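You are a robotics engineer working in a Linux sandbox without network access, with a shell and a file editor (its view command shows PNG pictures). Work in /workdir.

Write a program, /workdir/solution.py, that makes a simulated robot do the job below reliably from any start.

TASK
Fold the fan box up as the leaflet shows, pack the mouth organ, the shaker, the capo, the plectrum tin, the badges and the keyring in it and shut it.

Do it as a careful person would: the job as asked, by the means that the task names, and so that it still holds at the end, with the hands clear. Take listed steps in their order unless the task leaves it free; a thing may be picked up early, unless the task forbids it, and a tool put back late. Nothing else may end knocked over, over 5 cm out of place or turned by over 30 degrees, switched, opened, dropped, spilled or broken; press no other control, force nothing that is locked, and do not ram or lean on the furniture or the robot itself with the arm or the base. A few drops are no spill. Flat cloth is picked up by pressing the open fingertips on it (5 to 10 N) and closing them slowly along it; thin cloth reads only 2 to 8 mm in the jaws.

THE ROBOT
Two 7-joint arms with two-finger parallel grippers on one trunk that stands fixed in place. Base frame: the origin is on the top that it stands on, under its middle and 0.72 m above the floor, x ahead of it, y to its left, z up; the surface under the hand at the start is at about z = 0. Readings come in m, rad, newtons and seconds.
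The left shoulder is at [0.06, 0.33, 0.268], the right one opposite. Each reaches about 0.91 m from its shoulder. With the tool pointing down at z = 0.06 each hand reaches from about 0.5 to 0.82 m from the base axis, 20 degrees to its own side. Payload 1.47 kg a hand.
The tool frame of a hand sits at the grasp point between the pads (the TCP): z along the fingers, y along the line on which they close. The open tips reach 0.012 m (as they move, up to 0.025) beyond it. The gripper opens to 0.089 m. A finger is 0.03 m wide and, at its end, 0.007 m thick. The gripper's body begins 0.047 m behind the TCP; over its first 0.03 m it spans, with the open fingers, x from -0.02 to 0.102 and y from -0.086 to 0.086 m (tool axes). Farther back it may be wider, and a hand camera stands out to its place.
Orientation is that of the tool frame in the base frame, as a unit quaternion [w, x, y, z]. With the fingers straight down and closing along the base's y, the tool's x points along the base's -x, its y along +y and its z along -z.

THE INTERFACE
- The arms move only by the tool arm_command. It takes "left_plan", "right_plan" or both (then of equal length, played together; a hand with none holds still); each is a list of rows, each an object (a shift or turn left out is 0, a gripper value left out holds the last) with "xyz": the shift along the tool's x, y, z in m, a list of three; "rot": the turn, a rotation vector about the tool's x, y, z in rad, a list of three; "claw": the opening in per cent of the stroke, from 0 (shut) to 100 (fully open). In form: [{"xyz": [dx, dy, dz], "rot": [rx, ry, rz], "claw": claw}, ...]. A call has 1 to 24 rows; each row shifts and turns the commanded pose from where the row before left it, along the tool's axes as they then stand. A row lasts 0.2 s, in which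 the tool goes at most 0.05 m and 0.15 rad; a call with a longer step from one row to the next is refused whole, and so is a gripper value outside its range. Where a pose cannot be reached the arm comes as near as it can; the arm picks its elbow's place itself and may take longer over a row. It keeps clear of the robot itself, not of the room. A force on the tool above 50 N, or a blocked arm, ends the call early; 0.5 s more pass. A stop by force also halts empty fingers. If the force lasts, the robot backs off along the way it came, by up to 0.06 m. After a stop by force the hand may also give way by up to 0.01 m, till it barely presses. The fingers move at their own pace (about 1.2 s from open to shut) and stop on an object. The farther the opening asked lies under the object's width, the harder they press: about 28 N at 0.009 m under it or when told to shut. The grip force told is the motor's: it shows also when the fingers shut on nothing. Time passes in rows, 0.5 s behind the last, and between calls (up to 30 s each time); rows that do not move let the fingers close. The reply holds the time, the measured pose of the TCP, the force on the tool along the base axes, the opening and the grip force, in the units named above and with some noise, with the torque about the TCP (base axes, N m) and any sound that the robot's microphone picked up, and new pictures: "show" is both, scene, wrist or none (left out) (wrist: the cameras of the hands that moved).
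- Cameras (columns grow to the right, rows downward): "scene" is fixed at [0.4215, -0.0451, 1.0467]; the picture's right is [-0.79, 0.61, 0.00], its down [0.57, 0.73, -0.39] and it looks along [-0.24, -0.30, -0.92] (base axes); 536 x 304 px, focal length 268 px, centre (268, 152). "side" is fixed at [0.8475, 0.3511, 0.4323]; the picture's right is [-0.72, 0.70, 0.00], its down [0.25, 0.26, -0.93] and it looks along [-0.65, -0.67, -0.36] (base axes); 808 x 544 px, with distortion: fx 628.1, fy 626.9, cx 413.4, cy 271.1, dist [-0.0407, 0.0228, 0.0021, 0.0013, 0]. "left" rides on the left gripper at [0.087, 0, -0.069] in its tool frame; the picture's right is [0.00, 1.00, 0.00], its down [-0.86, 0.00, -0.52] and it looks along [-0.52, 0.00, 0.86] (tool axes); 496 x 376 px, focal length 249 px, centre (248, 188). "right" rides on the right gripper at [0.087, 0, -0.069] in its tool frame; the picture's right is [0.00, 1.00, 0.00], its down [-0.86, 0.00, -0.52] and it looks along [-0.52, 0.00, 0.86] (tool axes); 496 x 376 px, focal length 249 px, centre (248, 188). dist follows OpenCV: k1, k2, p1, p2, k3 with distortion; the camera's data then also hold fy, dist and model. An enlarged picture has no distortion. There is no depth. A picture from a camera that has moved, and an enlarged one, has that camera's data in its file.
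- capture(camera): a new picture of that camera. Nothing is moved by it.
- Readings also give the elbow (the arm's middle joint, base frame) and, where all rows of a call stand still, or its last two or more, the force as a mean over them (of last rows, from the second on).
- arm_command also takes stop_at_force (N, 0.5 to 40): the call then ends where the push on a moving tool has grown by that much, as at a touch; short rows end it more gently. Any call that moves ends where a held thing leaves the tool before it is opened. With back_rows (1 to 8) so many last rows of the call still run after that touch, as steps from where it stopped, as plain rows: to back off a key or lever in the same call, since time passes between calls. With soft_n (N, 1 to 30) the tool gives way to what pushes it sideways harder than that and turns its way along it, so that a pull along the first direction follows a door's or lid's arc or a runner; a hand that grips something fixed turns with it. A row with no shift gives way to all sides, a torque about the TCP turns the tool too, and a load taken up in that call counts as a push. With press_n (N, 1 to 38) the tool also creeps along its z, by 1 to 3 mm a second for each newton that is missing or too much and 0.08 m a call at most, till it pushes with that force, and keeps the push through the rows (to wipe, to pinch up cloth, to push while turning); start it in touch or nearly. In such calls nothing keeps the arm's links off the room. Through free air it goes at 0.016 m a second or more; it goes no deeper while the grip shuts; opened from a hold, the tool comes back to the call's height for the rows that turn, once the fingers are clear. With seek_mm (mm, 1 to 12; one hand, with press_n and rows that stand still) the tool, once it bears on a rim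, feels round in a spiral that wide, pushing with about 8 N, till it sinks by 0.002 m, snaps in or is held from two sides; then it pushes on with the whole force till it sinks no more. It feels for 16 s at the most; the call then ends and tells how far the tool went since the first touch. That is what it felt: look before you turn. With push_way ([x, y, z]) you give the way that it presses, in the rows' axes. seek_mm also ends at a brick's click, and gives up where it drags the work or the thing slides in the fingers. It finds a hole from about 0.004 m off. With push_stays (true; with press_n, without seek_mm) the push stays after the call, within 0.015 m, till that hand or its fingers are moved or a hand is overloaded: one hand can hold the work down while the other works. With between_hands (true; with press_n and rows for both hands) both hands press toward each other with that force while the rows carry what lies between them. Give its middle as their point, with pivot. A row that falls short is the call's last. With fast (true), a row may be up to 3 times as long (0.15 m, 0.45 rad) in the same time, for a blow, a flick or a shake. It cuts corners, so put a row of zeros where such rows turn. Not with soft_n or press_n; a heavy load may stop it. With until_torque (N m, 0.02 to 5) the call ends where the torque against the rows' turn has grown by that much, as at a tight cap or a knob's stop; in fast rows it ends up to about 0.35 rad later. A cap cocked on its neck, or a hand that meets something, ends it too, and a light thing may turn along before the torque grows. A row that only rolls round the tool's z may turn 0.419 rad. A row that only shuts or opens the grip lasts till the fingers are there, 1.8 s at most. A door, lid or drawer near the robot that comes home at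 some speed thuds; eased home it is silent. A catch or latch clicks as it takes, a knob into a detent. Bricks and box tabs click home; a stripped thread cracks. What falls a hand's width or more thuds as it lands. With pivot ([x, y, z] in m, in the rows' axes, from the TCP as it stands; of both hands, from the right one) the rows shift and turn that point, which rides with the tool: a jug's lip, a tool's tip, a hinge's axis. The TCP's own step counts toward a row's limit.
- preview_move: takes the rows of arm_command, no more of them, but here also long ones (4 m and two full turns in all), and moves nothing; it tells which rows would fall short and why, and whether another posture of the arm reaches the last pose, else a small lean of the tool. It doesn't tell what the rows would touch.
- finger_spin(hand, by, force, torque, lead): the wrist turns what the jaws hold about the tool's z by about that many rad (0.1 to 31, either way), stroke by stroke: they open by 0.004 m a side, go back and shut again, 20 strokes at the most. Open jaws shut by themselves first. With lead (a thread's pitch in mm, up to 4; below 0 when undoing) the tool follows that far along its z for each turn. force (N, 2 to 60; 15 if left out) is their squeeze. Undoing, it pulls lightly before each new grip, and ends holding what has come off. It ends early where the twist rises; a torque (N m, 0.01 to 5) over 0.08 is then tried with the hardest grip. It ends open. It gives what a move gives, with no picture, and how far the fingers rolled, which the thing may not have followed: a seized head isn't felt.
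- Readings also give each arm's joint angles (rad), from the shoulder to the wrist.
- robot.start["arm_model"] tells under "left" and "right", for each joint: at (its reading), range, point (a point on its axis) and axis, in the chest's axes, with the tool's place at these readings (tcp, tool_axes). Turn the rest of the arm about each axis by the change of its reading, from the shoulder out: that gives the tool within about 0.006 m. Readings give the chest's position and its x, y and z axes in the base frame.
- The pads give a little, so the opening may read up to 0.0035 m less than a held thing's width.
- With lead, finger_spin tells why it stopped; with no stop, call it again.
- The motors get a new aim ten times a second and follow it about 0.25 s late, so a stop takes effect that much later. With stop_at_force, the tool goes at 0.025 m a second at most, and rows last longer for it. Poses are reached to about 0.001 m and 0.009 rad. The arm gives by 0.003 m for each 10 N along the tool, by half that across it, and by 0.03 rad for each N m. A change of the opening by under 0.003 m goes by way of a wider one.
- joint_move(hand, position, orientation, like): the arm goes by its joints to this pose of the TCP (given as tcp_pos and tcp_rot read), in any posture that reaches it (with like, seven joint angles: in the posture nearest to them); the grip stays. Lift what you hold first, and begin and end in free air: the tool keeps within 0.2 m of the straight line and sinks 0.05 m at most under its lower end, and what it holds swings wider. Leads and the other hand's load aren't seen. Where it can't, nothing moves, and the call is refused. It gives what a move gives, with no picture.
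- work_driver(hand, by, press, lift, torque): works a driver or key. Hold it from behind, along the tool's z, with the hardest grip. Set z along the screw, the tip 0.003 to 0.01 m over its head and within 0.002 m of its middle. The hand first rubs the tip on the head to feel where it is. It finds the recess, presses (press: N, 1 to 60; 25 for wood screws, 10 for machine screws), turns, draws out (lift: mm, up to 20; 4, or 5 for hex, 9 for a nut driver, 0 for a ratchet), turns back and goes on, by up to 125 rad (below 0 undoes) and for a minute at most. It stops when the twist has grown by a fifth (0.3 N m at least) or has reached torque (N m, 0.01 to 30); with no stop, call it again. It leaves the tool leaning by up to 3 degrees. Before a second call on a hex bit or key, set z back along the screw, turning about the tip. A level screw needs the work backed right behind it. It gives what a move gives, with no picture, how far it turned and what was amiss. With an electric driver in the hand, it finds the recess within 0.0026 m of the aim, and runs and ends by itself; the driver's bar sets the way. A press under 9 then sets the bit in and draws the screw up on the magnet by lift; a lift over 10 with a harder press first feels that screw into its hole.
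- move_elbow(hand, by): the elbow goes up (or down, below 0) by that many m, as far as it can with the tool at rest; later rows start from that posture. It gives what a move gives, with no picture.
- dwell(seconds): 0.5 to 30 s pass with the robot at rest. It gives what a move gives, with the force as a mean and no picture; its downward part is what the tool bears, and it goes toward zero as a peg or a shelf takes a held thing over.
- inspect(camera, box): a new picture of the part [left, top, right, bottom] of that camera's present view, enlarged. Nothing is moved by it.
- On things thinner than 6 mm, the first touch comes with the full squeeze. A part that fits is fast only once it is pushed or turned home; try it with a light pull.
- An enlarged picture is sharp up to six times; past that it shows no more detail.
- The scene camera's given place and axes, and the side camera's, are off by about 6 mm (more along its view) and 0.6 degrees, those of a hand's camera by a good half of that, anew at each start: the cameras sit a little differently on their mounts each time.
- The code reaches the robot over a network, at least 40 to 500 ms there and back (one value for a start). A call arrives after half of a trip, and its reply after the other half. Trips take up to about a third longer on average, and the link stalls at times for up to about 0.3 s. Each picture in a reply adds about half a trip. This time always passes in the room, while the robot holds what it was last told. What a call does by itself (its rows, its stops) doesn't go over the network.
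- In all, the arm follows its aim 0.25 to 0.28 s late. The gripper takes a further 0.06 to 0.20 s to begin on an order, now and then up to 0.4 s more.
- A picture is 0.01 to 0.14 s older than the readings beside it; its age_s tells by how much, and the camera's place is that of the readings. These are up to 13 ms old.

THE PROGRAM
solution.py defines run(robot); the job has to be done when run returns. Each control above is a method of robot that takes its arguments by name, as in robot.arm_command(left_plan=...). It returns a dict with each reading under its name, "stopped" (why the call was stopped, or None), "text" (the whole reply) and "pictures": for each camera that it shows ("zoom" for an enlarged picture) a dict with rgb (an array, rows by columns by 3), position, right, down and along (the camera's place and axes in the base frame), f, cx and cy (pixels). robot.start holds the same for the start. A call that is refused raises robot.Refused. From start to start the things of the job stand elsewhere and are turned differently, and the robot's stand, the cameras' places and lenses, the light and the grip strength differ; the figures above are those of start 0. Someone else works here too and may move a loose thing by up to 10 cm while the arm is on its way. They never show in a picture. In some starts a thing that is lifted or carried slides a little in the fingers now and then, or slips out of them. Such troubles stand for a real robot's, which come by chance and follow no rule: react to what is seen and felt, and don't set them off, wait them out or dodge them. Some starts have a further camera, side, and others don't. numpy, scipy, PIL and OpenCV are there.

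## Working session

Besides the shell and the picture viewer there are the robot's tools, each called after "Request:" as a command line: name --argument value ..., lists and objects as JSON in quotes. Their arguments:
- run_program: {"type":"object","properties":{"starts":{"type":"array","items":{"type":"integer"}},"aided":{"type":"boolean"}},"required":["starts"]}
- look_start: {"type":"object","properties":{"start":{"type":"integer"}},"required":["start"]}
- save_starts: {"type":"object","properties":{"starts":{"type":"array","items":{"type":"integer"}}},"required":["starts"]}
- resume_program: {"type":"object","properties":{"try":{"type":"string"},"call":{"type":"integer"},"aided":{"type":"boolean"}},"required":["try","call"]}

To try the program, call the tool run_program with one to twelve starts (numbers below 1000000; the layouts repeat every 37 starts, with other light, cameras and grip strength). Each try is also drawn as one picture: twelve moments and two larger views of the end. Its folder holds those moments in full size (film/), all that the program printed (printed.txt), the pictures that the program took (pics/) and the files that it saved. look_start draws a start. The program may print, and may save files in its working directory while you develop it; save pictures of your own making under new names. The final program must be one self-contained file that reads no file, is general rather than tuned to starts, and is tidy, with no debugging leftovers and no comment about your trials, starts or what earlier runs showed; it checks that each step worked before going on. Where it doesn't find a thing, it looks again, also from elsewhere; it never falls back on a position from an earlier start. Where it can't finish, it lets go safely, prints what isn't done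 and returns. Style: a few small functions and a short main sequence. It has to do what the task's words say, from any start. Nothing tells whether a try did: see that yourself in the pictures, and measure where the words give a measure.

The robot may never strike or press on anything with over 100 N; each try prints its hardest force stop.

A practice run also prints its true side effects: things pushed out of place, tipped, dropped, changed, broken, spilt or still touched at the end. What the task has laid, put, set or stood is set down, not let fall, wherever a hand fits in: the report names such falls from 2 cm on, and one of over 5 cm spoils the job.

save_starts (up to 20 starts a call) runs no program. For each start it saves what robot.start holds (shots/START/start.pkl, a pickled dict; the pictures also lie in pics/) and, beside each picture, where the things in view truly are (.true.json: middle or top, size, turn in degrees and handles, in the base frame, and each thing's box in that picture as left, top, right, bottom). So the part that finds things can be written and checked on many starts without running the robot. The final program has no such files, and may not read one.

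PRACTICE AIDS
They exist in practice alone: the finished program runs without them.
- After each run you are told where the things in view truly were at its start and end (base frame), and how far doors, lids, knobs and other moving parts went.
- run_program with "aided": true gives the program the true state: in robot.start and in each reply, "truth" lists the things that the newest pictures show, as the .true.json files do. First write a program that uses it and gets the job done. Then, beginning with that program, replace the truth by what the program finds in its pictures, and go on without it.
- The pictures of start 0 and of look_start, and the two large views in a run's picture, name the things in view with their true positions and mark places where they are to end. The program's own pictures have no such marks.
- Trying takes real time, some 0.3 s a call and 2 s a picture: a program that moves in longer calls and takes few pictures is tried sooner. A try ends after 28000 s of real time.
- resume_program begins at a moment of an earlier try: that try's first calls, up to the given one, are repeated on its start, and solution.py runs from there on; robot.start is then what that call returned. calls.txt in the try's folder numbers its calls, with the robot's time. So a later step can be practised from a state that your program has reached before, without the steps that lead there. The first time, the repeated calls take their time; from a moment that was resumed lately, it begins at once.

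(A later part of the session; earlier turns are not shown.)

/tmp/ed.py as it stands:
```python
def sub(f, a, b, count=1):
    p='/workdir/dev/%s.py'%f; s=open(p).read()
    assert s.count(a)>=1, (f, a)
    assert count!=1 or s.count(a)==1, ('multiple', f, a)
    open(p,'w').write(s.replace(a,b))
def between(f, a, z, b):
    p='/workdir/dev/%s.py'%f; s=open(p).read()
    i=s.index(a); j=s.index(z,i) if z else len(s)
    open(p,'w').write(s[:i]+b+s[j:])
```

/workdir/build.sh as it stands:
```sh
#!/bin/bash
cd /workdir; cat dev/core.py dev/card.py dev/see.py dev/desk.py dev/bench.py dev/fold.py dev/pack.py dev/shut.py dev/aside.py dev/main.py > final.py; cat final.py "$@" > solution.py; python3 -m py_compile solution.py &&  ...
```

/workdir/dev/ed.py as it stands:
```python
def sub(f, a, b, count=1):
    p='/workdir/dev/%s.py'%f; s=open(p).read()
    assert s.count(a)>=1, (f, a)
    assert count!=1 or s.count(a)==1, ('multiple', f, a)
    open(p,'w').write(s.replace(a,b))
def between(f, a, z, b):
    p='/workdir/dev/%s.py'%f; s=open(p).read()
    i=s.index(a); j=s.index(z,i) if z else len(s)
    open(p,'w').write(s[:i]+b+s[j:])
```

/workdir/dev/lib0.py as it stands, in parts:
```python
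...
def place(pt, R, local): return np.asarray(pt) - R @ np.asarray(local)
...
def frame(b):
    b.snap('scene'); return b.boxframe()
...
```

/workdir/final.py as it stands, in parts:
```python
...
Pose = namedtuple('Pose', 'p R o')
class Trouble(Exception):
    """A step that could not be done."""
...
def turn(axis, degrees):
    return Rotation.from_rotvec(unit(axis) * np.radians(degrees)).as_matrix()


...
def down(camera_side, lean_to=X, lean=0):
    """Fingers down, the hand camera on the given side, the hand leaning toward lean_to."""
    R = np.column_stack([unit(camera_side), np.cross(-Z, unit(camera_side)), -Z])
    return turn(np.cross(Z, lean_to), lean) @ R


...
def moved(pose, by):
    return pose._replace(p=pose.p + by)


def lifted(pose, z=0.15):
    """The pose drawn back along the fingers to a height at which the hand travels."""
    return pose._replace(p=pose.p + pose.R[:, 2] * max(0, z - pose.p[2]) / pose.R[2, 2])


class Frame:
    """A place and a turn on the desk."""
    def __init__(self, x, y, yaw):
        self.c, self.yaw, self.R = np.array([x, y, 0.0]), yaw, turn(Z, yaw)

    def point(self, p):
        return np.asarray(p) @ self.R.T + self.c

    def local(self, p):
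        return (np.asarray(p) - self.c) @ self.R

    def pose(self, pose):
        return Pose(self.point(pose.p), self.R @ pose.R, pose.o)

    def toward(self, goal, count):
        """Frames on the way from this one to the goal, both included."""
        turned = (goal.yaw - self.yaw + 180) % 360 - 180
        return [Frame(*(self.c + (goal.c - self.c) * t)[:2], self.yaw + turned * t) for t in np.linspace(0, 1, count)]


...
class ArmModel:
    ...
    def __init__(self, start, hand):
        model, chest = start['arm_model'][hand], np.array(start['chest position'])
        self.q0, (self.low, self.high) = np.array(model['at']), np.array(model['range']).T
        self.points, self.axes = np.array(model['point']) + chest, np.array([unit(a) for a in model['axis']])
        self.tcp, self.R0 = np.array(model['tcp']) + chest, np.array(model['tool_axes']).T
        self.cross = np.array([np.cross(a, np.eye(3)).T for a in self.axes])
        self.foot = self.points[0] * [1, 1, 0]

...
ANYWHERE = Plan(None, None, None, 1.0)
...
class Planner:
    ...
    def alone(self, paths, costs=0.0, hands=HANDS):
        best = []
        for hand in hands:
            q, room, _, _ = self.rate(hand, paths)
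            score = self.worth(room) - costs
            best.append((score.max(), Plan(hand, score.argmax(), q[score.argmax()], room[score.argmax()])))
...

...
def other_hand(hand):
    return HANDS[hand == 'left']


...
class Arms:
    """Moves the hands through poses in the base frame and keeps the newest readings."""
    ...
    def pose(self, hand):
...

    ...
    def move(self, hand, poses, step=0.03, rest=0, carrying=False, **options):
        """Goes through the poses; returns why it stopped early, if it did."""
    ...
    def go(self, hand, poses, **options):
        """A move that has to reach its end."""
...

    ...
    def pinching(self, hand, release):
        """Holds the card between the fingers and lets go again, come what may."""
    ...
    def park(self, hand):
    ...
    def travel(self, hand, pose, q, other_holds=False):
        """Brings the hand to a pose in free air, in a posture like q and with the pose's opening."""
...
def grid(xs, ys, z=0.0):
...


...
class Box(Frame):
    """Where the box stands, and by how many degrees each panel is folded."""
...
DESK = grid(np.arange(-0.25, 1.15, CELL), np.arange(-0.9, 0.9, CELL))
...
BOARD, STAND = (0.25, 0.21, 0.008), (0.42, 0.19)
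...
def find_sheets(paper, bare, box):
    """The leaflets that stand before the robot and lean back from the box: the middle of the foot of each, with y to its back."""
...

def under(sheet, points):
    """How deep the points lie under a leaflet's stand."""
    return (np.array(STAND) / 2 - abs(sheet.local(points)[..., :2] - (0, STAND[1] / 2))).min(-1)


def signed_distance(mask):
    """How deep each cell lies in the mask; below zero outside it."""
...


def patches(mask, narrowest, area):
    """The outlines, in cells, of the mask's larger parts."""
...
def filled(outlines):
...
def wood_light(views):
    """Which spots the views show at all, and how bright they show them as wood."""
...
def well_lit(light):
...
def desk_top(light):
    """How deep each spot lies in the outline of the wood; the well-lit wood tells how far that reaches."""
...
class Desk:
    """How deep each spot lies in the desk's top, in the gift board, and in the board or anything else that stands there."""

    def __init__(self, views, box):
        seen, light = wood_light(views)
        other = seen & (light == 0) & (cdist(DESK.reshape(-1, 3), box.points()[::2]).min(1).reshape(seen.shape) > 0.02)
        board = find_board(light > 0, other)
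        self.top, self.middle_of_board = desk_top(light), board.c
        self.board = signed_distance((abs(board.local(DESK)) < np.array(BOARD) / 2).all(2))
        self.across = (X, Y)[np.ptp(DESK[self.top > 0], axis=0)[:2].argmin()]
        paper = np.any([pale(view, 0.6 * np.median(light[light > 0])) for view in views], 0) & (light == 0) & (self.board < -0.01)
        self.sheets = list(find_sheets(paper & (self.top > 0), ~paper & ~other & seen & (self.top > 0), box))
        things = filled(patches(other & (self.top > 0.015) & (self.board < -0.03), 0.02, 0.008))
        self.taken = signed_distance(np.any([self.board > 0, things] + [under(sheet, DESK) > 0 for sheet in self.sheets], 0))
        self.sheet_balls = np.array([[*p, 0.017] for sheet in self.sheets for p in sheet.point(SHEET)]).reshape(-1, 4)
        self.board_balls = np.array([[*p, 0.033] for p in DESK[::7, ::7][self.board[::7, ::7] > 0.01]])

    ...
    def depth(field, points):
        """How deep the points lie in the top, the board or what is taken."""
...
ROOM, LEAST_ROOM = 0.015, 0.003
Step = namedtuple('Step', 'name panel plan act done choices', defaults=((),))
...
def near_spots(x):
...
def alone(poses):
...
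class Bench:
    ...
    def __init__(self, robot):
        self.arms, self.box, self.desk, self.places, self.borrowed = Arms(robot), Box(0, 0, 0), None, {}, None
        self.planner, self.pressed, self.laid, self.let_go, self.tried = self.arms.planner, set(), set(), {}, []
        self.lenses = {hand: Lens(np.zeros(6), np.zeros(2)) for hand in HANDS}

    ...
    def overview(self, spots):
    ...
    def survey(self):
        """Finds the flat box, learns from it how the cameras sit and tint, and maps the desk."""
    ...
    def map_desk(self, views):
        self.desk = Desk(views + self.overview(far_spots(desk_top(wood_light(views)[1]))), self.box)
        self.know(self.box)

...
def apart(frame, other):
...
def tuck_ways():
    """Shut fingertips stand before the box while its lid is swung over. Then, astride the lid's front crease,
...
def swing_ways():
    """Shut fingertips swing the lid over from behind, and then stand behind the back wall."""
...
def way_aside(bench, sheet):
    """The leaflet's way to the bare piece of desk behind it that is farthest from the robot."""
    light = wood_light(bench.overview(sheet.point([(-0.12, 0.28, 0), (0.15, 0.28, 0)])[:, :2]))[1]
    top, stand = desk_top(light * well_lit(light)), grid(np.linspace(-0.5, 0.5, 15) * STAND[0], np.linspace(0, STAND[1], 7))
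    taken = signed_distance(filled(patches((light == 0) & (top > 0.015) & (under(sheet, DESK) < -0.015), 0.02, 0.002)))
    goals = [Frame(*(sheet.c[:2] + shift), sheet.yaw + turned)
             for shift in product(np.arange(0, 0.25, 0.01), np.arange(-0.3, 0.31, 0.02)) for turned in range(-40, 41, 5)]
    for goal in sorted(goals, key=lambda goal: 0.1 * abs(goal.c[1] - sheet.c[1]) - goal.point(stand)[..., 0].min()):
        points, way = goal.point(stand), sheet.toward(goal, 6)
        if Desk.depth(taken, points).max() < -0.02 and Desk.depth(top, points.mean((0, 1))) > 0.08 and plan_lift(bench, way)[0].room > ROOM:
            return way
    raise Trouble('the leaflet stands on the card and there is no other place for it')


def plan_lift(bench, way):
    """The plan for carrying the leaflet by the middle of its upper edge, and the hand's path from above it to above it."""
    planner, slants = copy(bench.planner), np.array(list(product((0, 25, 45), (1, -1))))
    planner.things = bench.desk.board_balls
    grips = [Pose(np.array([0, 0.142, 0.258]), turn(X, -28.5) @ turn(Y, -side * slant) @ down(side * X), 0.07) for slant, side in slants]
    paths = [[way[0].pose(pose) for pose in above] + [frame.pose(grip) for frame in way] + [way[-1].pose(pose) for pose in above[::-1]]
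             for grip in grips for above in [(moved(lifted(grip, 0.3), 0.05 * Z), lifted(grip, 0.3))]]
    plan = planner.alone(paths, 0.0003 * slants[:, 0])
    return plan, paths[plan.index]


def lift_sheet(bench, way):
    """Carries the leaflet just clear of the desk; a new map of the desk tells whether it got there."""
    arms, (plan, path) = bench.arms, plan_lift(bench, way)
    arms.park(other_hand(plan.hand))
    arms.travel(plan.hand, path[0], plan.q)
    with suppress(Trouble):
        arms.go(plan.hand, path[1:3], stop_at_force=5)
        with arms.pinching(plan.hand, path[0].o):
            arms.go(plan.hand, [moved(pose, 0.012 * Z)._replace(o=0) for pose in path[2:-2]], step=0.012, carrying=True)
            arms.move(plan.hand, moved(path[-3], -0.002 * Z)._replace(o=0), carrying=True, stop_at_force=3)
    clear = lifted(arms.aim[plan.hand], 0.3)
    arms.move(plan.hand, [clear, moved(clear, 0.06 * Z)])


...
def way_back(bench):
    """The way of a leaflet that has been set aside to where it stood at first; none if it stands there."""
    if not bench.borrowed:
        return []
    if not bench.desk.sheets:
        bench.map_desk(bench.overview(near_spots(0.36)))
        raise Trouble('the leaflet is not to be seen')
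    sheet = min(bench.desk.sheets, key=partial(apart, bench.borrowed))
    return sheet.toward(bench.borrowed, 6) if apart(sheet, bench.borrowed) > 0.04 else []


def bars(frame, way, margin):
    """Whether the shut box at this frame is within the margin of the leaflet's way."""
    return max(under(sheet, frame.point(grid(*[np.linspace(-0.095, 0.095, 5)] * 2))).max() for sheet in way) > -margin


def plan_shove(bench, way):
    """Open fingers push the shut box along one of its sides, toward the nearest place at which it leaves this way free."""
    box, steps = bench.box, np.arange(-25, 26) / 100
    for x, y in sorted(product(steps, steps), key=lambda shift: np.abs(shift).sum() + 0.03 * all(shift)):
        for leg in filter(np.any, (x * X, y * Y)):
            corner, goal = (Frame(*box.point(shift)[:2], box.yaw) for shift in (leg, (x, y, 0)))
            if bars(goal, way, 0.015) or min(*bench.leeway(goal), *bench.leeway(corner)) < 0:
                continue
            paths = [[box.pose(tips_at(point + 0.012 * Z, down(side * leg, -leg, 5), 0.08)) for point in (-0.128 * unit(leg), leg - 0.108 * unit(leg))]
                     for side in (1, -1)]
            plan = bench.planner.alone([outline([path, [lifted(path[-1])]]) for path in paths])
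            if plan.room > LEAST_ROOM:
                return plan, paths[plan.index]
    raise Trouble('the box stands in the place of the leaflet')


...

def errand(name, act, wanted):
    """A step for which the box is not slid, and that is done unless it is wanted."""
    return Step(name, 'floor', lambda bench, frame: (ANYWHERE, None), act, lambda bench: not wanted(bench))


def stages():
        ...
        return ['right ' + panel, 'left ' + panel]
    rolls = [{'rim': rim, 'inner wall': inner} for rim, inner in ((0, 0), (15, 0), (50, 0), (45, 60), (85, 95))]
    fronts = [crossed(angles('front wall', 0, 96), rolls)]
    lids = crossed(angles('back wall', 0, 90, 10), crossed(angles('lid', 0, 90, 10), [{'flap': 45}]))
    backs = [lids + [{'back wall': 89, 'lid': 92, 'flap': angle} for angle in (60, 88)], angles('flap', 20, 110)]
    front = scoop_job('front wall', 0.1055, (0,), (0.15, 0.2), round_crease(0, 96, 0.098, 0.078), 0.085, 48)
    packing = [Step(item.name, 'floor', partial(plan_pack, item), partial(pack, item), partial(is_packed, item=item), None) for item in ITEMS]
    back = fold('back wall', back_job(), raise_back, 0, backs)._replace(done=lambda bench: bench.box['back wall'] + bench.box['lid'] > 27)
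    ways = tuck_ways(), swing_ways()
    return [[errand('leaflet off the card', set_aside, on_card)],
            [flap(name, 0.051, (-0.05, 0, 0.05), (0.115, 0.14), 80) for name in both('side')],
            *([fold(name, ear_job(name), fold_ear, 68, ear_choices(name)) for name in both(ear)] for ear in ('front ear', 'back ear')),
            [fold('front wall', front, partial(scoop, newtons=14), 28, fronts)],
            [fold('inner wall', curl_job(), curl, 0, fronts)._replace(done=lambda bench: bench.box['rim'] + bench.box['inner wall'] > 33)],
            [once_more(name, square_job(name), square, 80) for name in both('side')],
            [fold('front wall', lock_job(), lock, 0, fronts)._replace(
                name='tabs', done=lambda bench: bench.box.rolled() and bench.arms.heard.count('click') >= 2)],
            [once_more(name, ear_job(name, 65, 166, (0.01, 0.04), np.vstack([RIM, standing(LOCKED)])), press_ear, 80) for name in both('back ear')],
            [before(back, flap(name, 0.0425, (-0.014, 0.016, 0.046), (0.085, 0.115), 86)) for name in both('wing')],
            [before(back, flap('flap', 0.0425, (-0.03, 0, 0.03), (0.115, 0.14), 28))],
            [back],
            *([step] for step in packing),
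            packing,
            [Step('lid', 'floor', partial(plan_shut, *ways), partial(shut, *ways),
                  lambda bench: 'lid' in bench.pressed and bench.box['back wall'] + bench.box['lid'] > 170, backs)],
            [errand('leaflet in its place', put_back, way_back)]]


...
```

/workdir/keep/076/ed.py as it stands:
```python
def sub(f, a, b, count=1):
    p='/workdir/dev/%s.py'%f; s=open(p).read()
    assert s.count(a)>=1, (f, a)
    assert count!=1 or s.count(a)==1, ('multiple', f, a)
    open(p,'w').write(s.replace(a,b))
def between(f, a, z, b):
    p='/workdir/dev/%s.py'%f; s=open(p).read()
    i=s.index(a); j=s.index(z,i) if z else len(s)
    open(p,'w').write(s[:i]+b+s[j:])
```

View /tmp/paper.png

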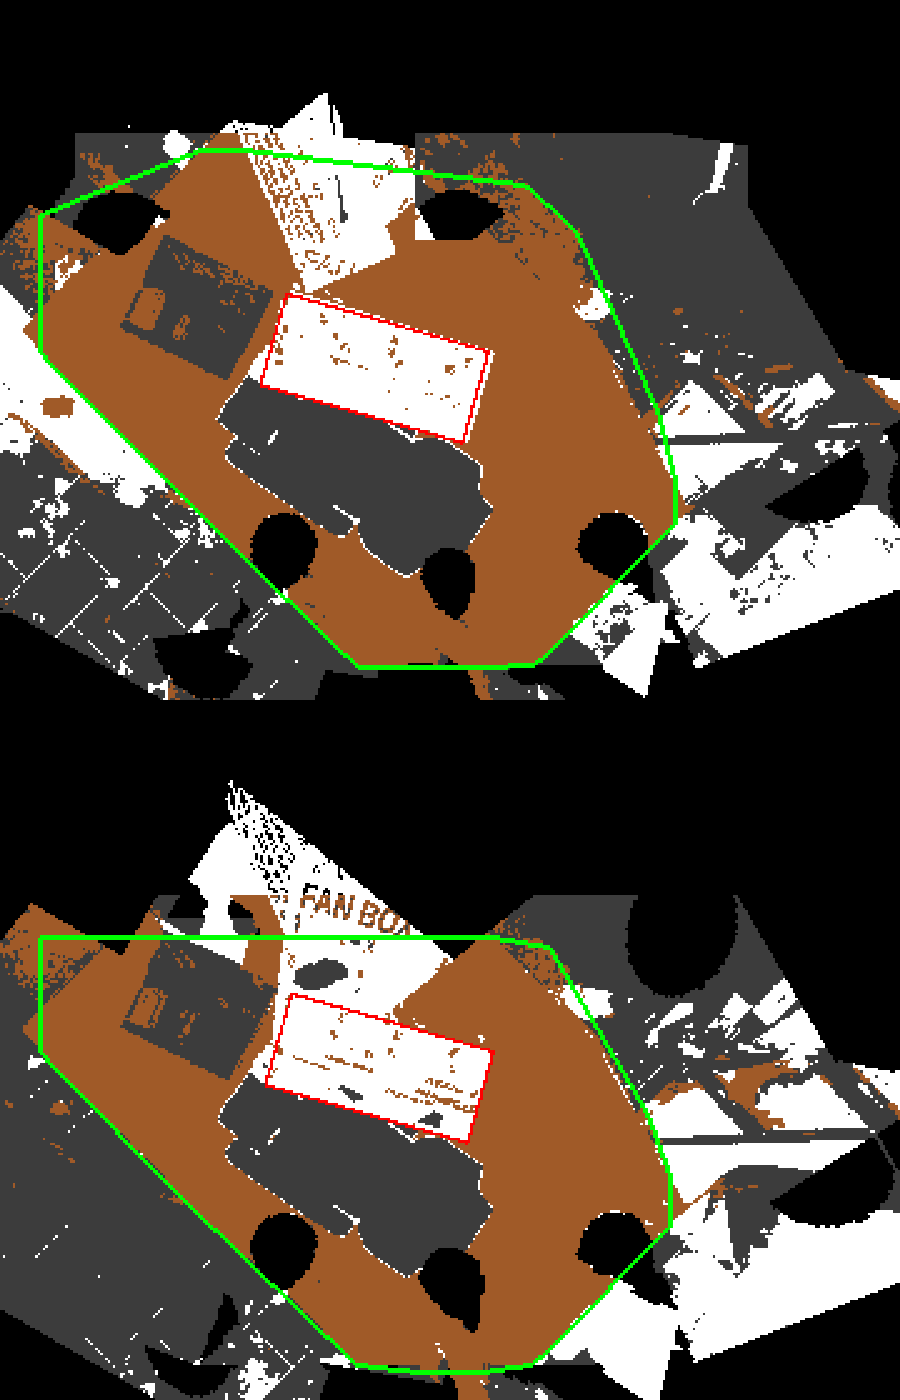

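```bash
cd /workdir; cat > dev/aside.py <<'EOF'


# ---------------------------------------------------------------- a leaflet that stands on the card

def on_card(bench):
    return [sheet for sheet in bench.desk.sheets if under(sheet, bench.box.points()).max() > 0.04]


def way_aside(bench, sheet, views):
    """The leaflet's way to the bare piece of desk in these views that is farthest from the robot."""
    light = wood_light(views)[1]
    top, stand = desk_top(light * well_lit(light)), grid(np.linspace(-0.5, 0.5, 15) * STAND[0], np.linspace(0, STAND[1], 7))
    taken = signed_distance(filled(patches((light == 0) & (top > 0.015) & (under(sheet, DESK) < -0.015), 0.02, 0.002)))
    goals = [Frame(*(sheet.c[:2] + shift), sheet.yaw + turned)
             for shift in product(np.arange(0, 0.25, 0.01), np.arange(-0.3, 0.31, 0.02)) for turned in range(-40, 41, 5)]
    for goal in sorted(goals, key=lambda goal: 0.1 * abs(goal.c[1] - sheet.c[1]) - goal.point(stand)[..., 0].min()):
        points, way = goal.point(stand), sheet.toward(goal, 6)
        if Desk.depth(taken, points).max() < -0.02 and Desk.depth(top, points.mean((0, 1))) > 0.08 and plan_lift(bench, way)[0].room > ROOM:
            return way
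    raise Trouble('the leaflet stands on the card and there is no other place for it')


def way_back(bench):
    """The way of a leaflet that has been set aside to where it stood at first; none if it stands there."""
    if not bench.sheet_places:
        return []
    home = bench.sheet_places[0]
    sheet = min(bench.desk.sheets or bench.sheet_places[-1:], key=partial(apart, home))
    return sheet.toward(home, 6) if apart(sheet, home) > 0.03 else []


def bars(frame, way, margin):
    """Whether the shut box at this frame is within the margin of the leaflet's way."""
    return any(under(sheet, frame.point(grid(*[np.linspace(-0.095, 0.095, 5)] * 2))).max() > -margin for sheet in way)


def plan_lift(bench, way):
    """The plan for carrying the leaflet by the middle of its upper edge, and the hand's path from above it to above it."""
    planner, slants = copy(bench.planner), np.array(list(product((0, 25, 45), (1, -1))))
    planner.things = bench.desk.board_balls
    grips = [Pose(np.array([0, 0.142, 0.258]), turn(X, -28.5) @ turn(Y, -side * slant) @ down(side * X), 0.07) for slant, side in slants]
    paths = [[way[0].pose(pose) for pose in above] + [frame.pose(grip) for frame in way] + [way[-1].pose(pose) for pose in above[::-1]]
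             for grip in grips for above in [(moved(lifted(grip, 0.3), 0.05 * Z), lifted(grip, 0.3))]]
    plan = planner.alone(paths, 0.0003 * slants[:, 0])
    return plan, paths[plan.index]


def lift_sheet(bench, way):
    """Carries the leaflet just clear of the desk; a new map of the desk tells whether it got there."""
    arms, (plan, path) = bench.arms, plan_lift(bench, way)
    bench.sheet_places += [way[0], way[-1]]
    arms.park(other_hand(plan.hand))
    arms.travel(plan.hand, path[0], plan.q)
    with suppress(Trouble):
        arms.go(plan.hand, path[1:3], stop_at_force=5)
        with arms.pinching(plan.hand, path[0].o):
            arms.go(plan.hand, [moved(pose, 0.012 * Z)._replace(o=0) for pose in path[2:-2]], step=0.012, carrying=True)
            arms.move(plan.hand, moved(path[-3], -0.002 * Z)._replace(o=0), carrying=True, stop_at_force=3)
    clear = lifted(arms.aim[plan.hand], 0.3)
    arms.move(plan.hand, [clear, moved(clear, 0.06 * Z)])


def set_aside(bench):
    behind = bench.overview(on_card(bench)[0].point([(-0.12, 0.28, 0), (0.15, 0.28, 0)])[:, :2])
    bench.map_desk(behind + bench.overview(near_spots(0.28)))
    if on_card(bench):
        lift_sheet(bench, way_aside(bench, on_card(bench)[0], behind))
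        bench.survey()


def put_back(bench):
    bench.map_desk(bench.overview(near_spots(0.28)))
    if bars(bench.box, way_back(bench), -0.01):
        raise Trouble('the box stands in the place of the leaflet')
    if way_back(bench):
        lift_sheet(bench, way_back(bench))
        bench.map_desk(bench.overview(near_spots(0.28)))
EOF
cat > /tmp/e.py <<'EOF'
exec(open('/tmp/ed.py').read())
sub('bench',"self.places, self.borrowed = Arms(robot), Box(0, 0, 0), None, {}, None","self.places, self.sheet_places = Arms(robot), Box(0, 0, 0), None, {}, []")
sub('bench',"wood_light(views)[1]))), self.box)","wood_light(views)[1]))), self.box, self.sheet_places)")
sub('desk',"def __init__(self, views, box):","def __init__(self, views, box, sheet_places=()):")
sub('desk',"self.sheets = list(find_sheets(paper & (self.top > 0), ~paper & ~other & seen & (self.top > 0), box))",
 "bare = ~paper & ~other & seen & (self.top > 0)\n        self.sheets = [as_left(sheet, sheet_places) for sheet in find_sheets(paper & (self.top > 0), bare, box)]")
sub('desk','''def under(sheet, points):''','''def as_left(sheet, places):
    """It is hard to see how far along its foot a leaflet stands: if that is in line with a place at which it was left, this counts."""
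    foot = sheet.point([-0.1 * X, 0.1 * X])
    return next((place for place in places if (abs(place.local(foot)) < (0.3, 0.02, 1)).all()), sheet)


def under(sheet, points):''')
sub('main','''def errand(name''','''def clear_of_leaflet(step):
    """The step, with no room at places where the open box would bar the way back of a leaflet that has been set aside."""
    def plan(bench, frame):
        barred = bench.box['back wall'] + bench.box['lid'] < 90 and bars(frame, way_back(bench), 0.015)
        return (ANYWHERE._replace(room=-1.0), None) if barred else step.plan(bench, frame)
    return step._replace(plan=plan)


def errand(name''')
sub('main','''    ways = tuck_ways(), swing_ways()
''','''    ways = tuck_ways(), swing_ways()
    lid = Step('lid', 'floor', partial(plan_shut, *ways), partial(shut, *ways),
               lambda bench: 'lid' in bench.pressed and bench.box['back wall'] + bench.box['lid'] > 170, backs)
''')
sub('main','''            [Step('lid', 'floor', partial(plan_shut, *ways), partial(shut, *ways),
                  lambda bench: 'lid' in bench.pressed and bench.box['back wall'] + bench.box['lid'] > 170, backs)],
''','''            [clear_of_leaflet(lid)],
''')
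EOF
python3 /tmp/e.py; grep -n "ANYWHERE" dev/*.py; grep -n "borrowed\|plan_shove\|way_aside\|lift_sheet\|sheets" dev/trace.py; ./build.sh dev/trace.py; cat dev/t_29.py
```

```text
dev/core.py:188:ANYWHERE = Plan(None, None, None, 1.0)
dev/main.py:40:        return (ANYWHERE._replace(room=-1.0), None) if barred else step.plan(bench, frame)
dev/main.py:46:    return Step(name, 'floor', lambda bench, frame: (ANYWHERE, None), act, lambda bench: not wanted(bench))
dev/pack.py:117:        return ANYWHERE, None
55:    _pickle.dump(dict(box=(*box.c[:2], box.yaw, box.angles), lenses={h: tuple(l) for h, l in bench.lenses.items()}, desk=None if bench.desk in _D else _D.append(bench.desk) or dict(bench.desk.__dict__, sheets=[(*f.c[:2], f.yaw) for f in bench.desk.sheets]), squared=bench.pressed, heard=bench.arms.heard,
73:_wrap(Bench, 'map_desk', after=lambda r, b, views: log('  sheets', b.desk.sheets))
74:_wrap(None, 'lift_sheet', before=lambda b, way: log('  lift', way[0], way[-1]))
1864 final.py
exec(open('/workdir/dev/seqnew.py').read().split("if __name__=='__main__'")[0])
base=bench_of
x,y,yaw=map(float,sys.argv[2:5])
def bench_of(n):
    b=base(66); d=b.desk; sheets=[Frame(x,y,yaw),Frame(0.78,0.365,204)]
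    stands=[(abs(sheet.local(DESK)[..., :2] - (0, STAND[1] / 2)) < np.array(STAND) / 2).all(2) for sheet in sheets]
    d.taken=signed_distance(np.any(stands,0)|(d.board>0)); d.sheet_balls=np.array([[*p,0.017] for sheet in sheets for p in sheet.point(SHEET)]); b.know(b.box)
    return b
sequence(int(sys.argv[1]))
```

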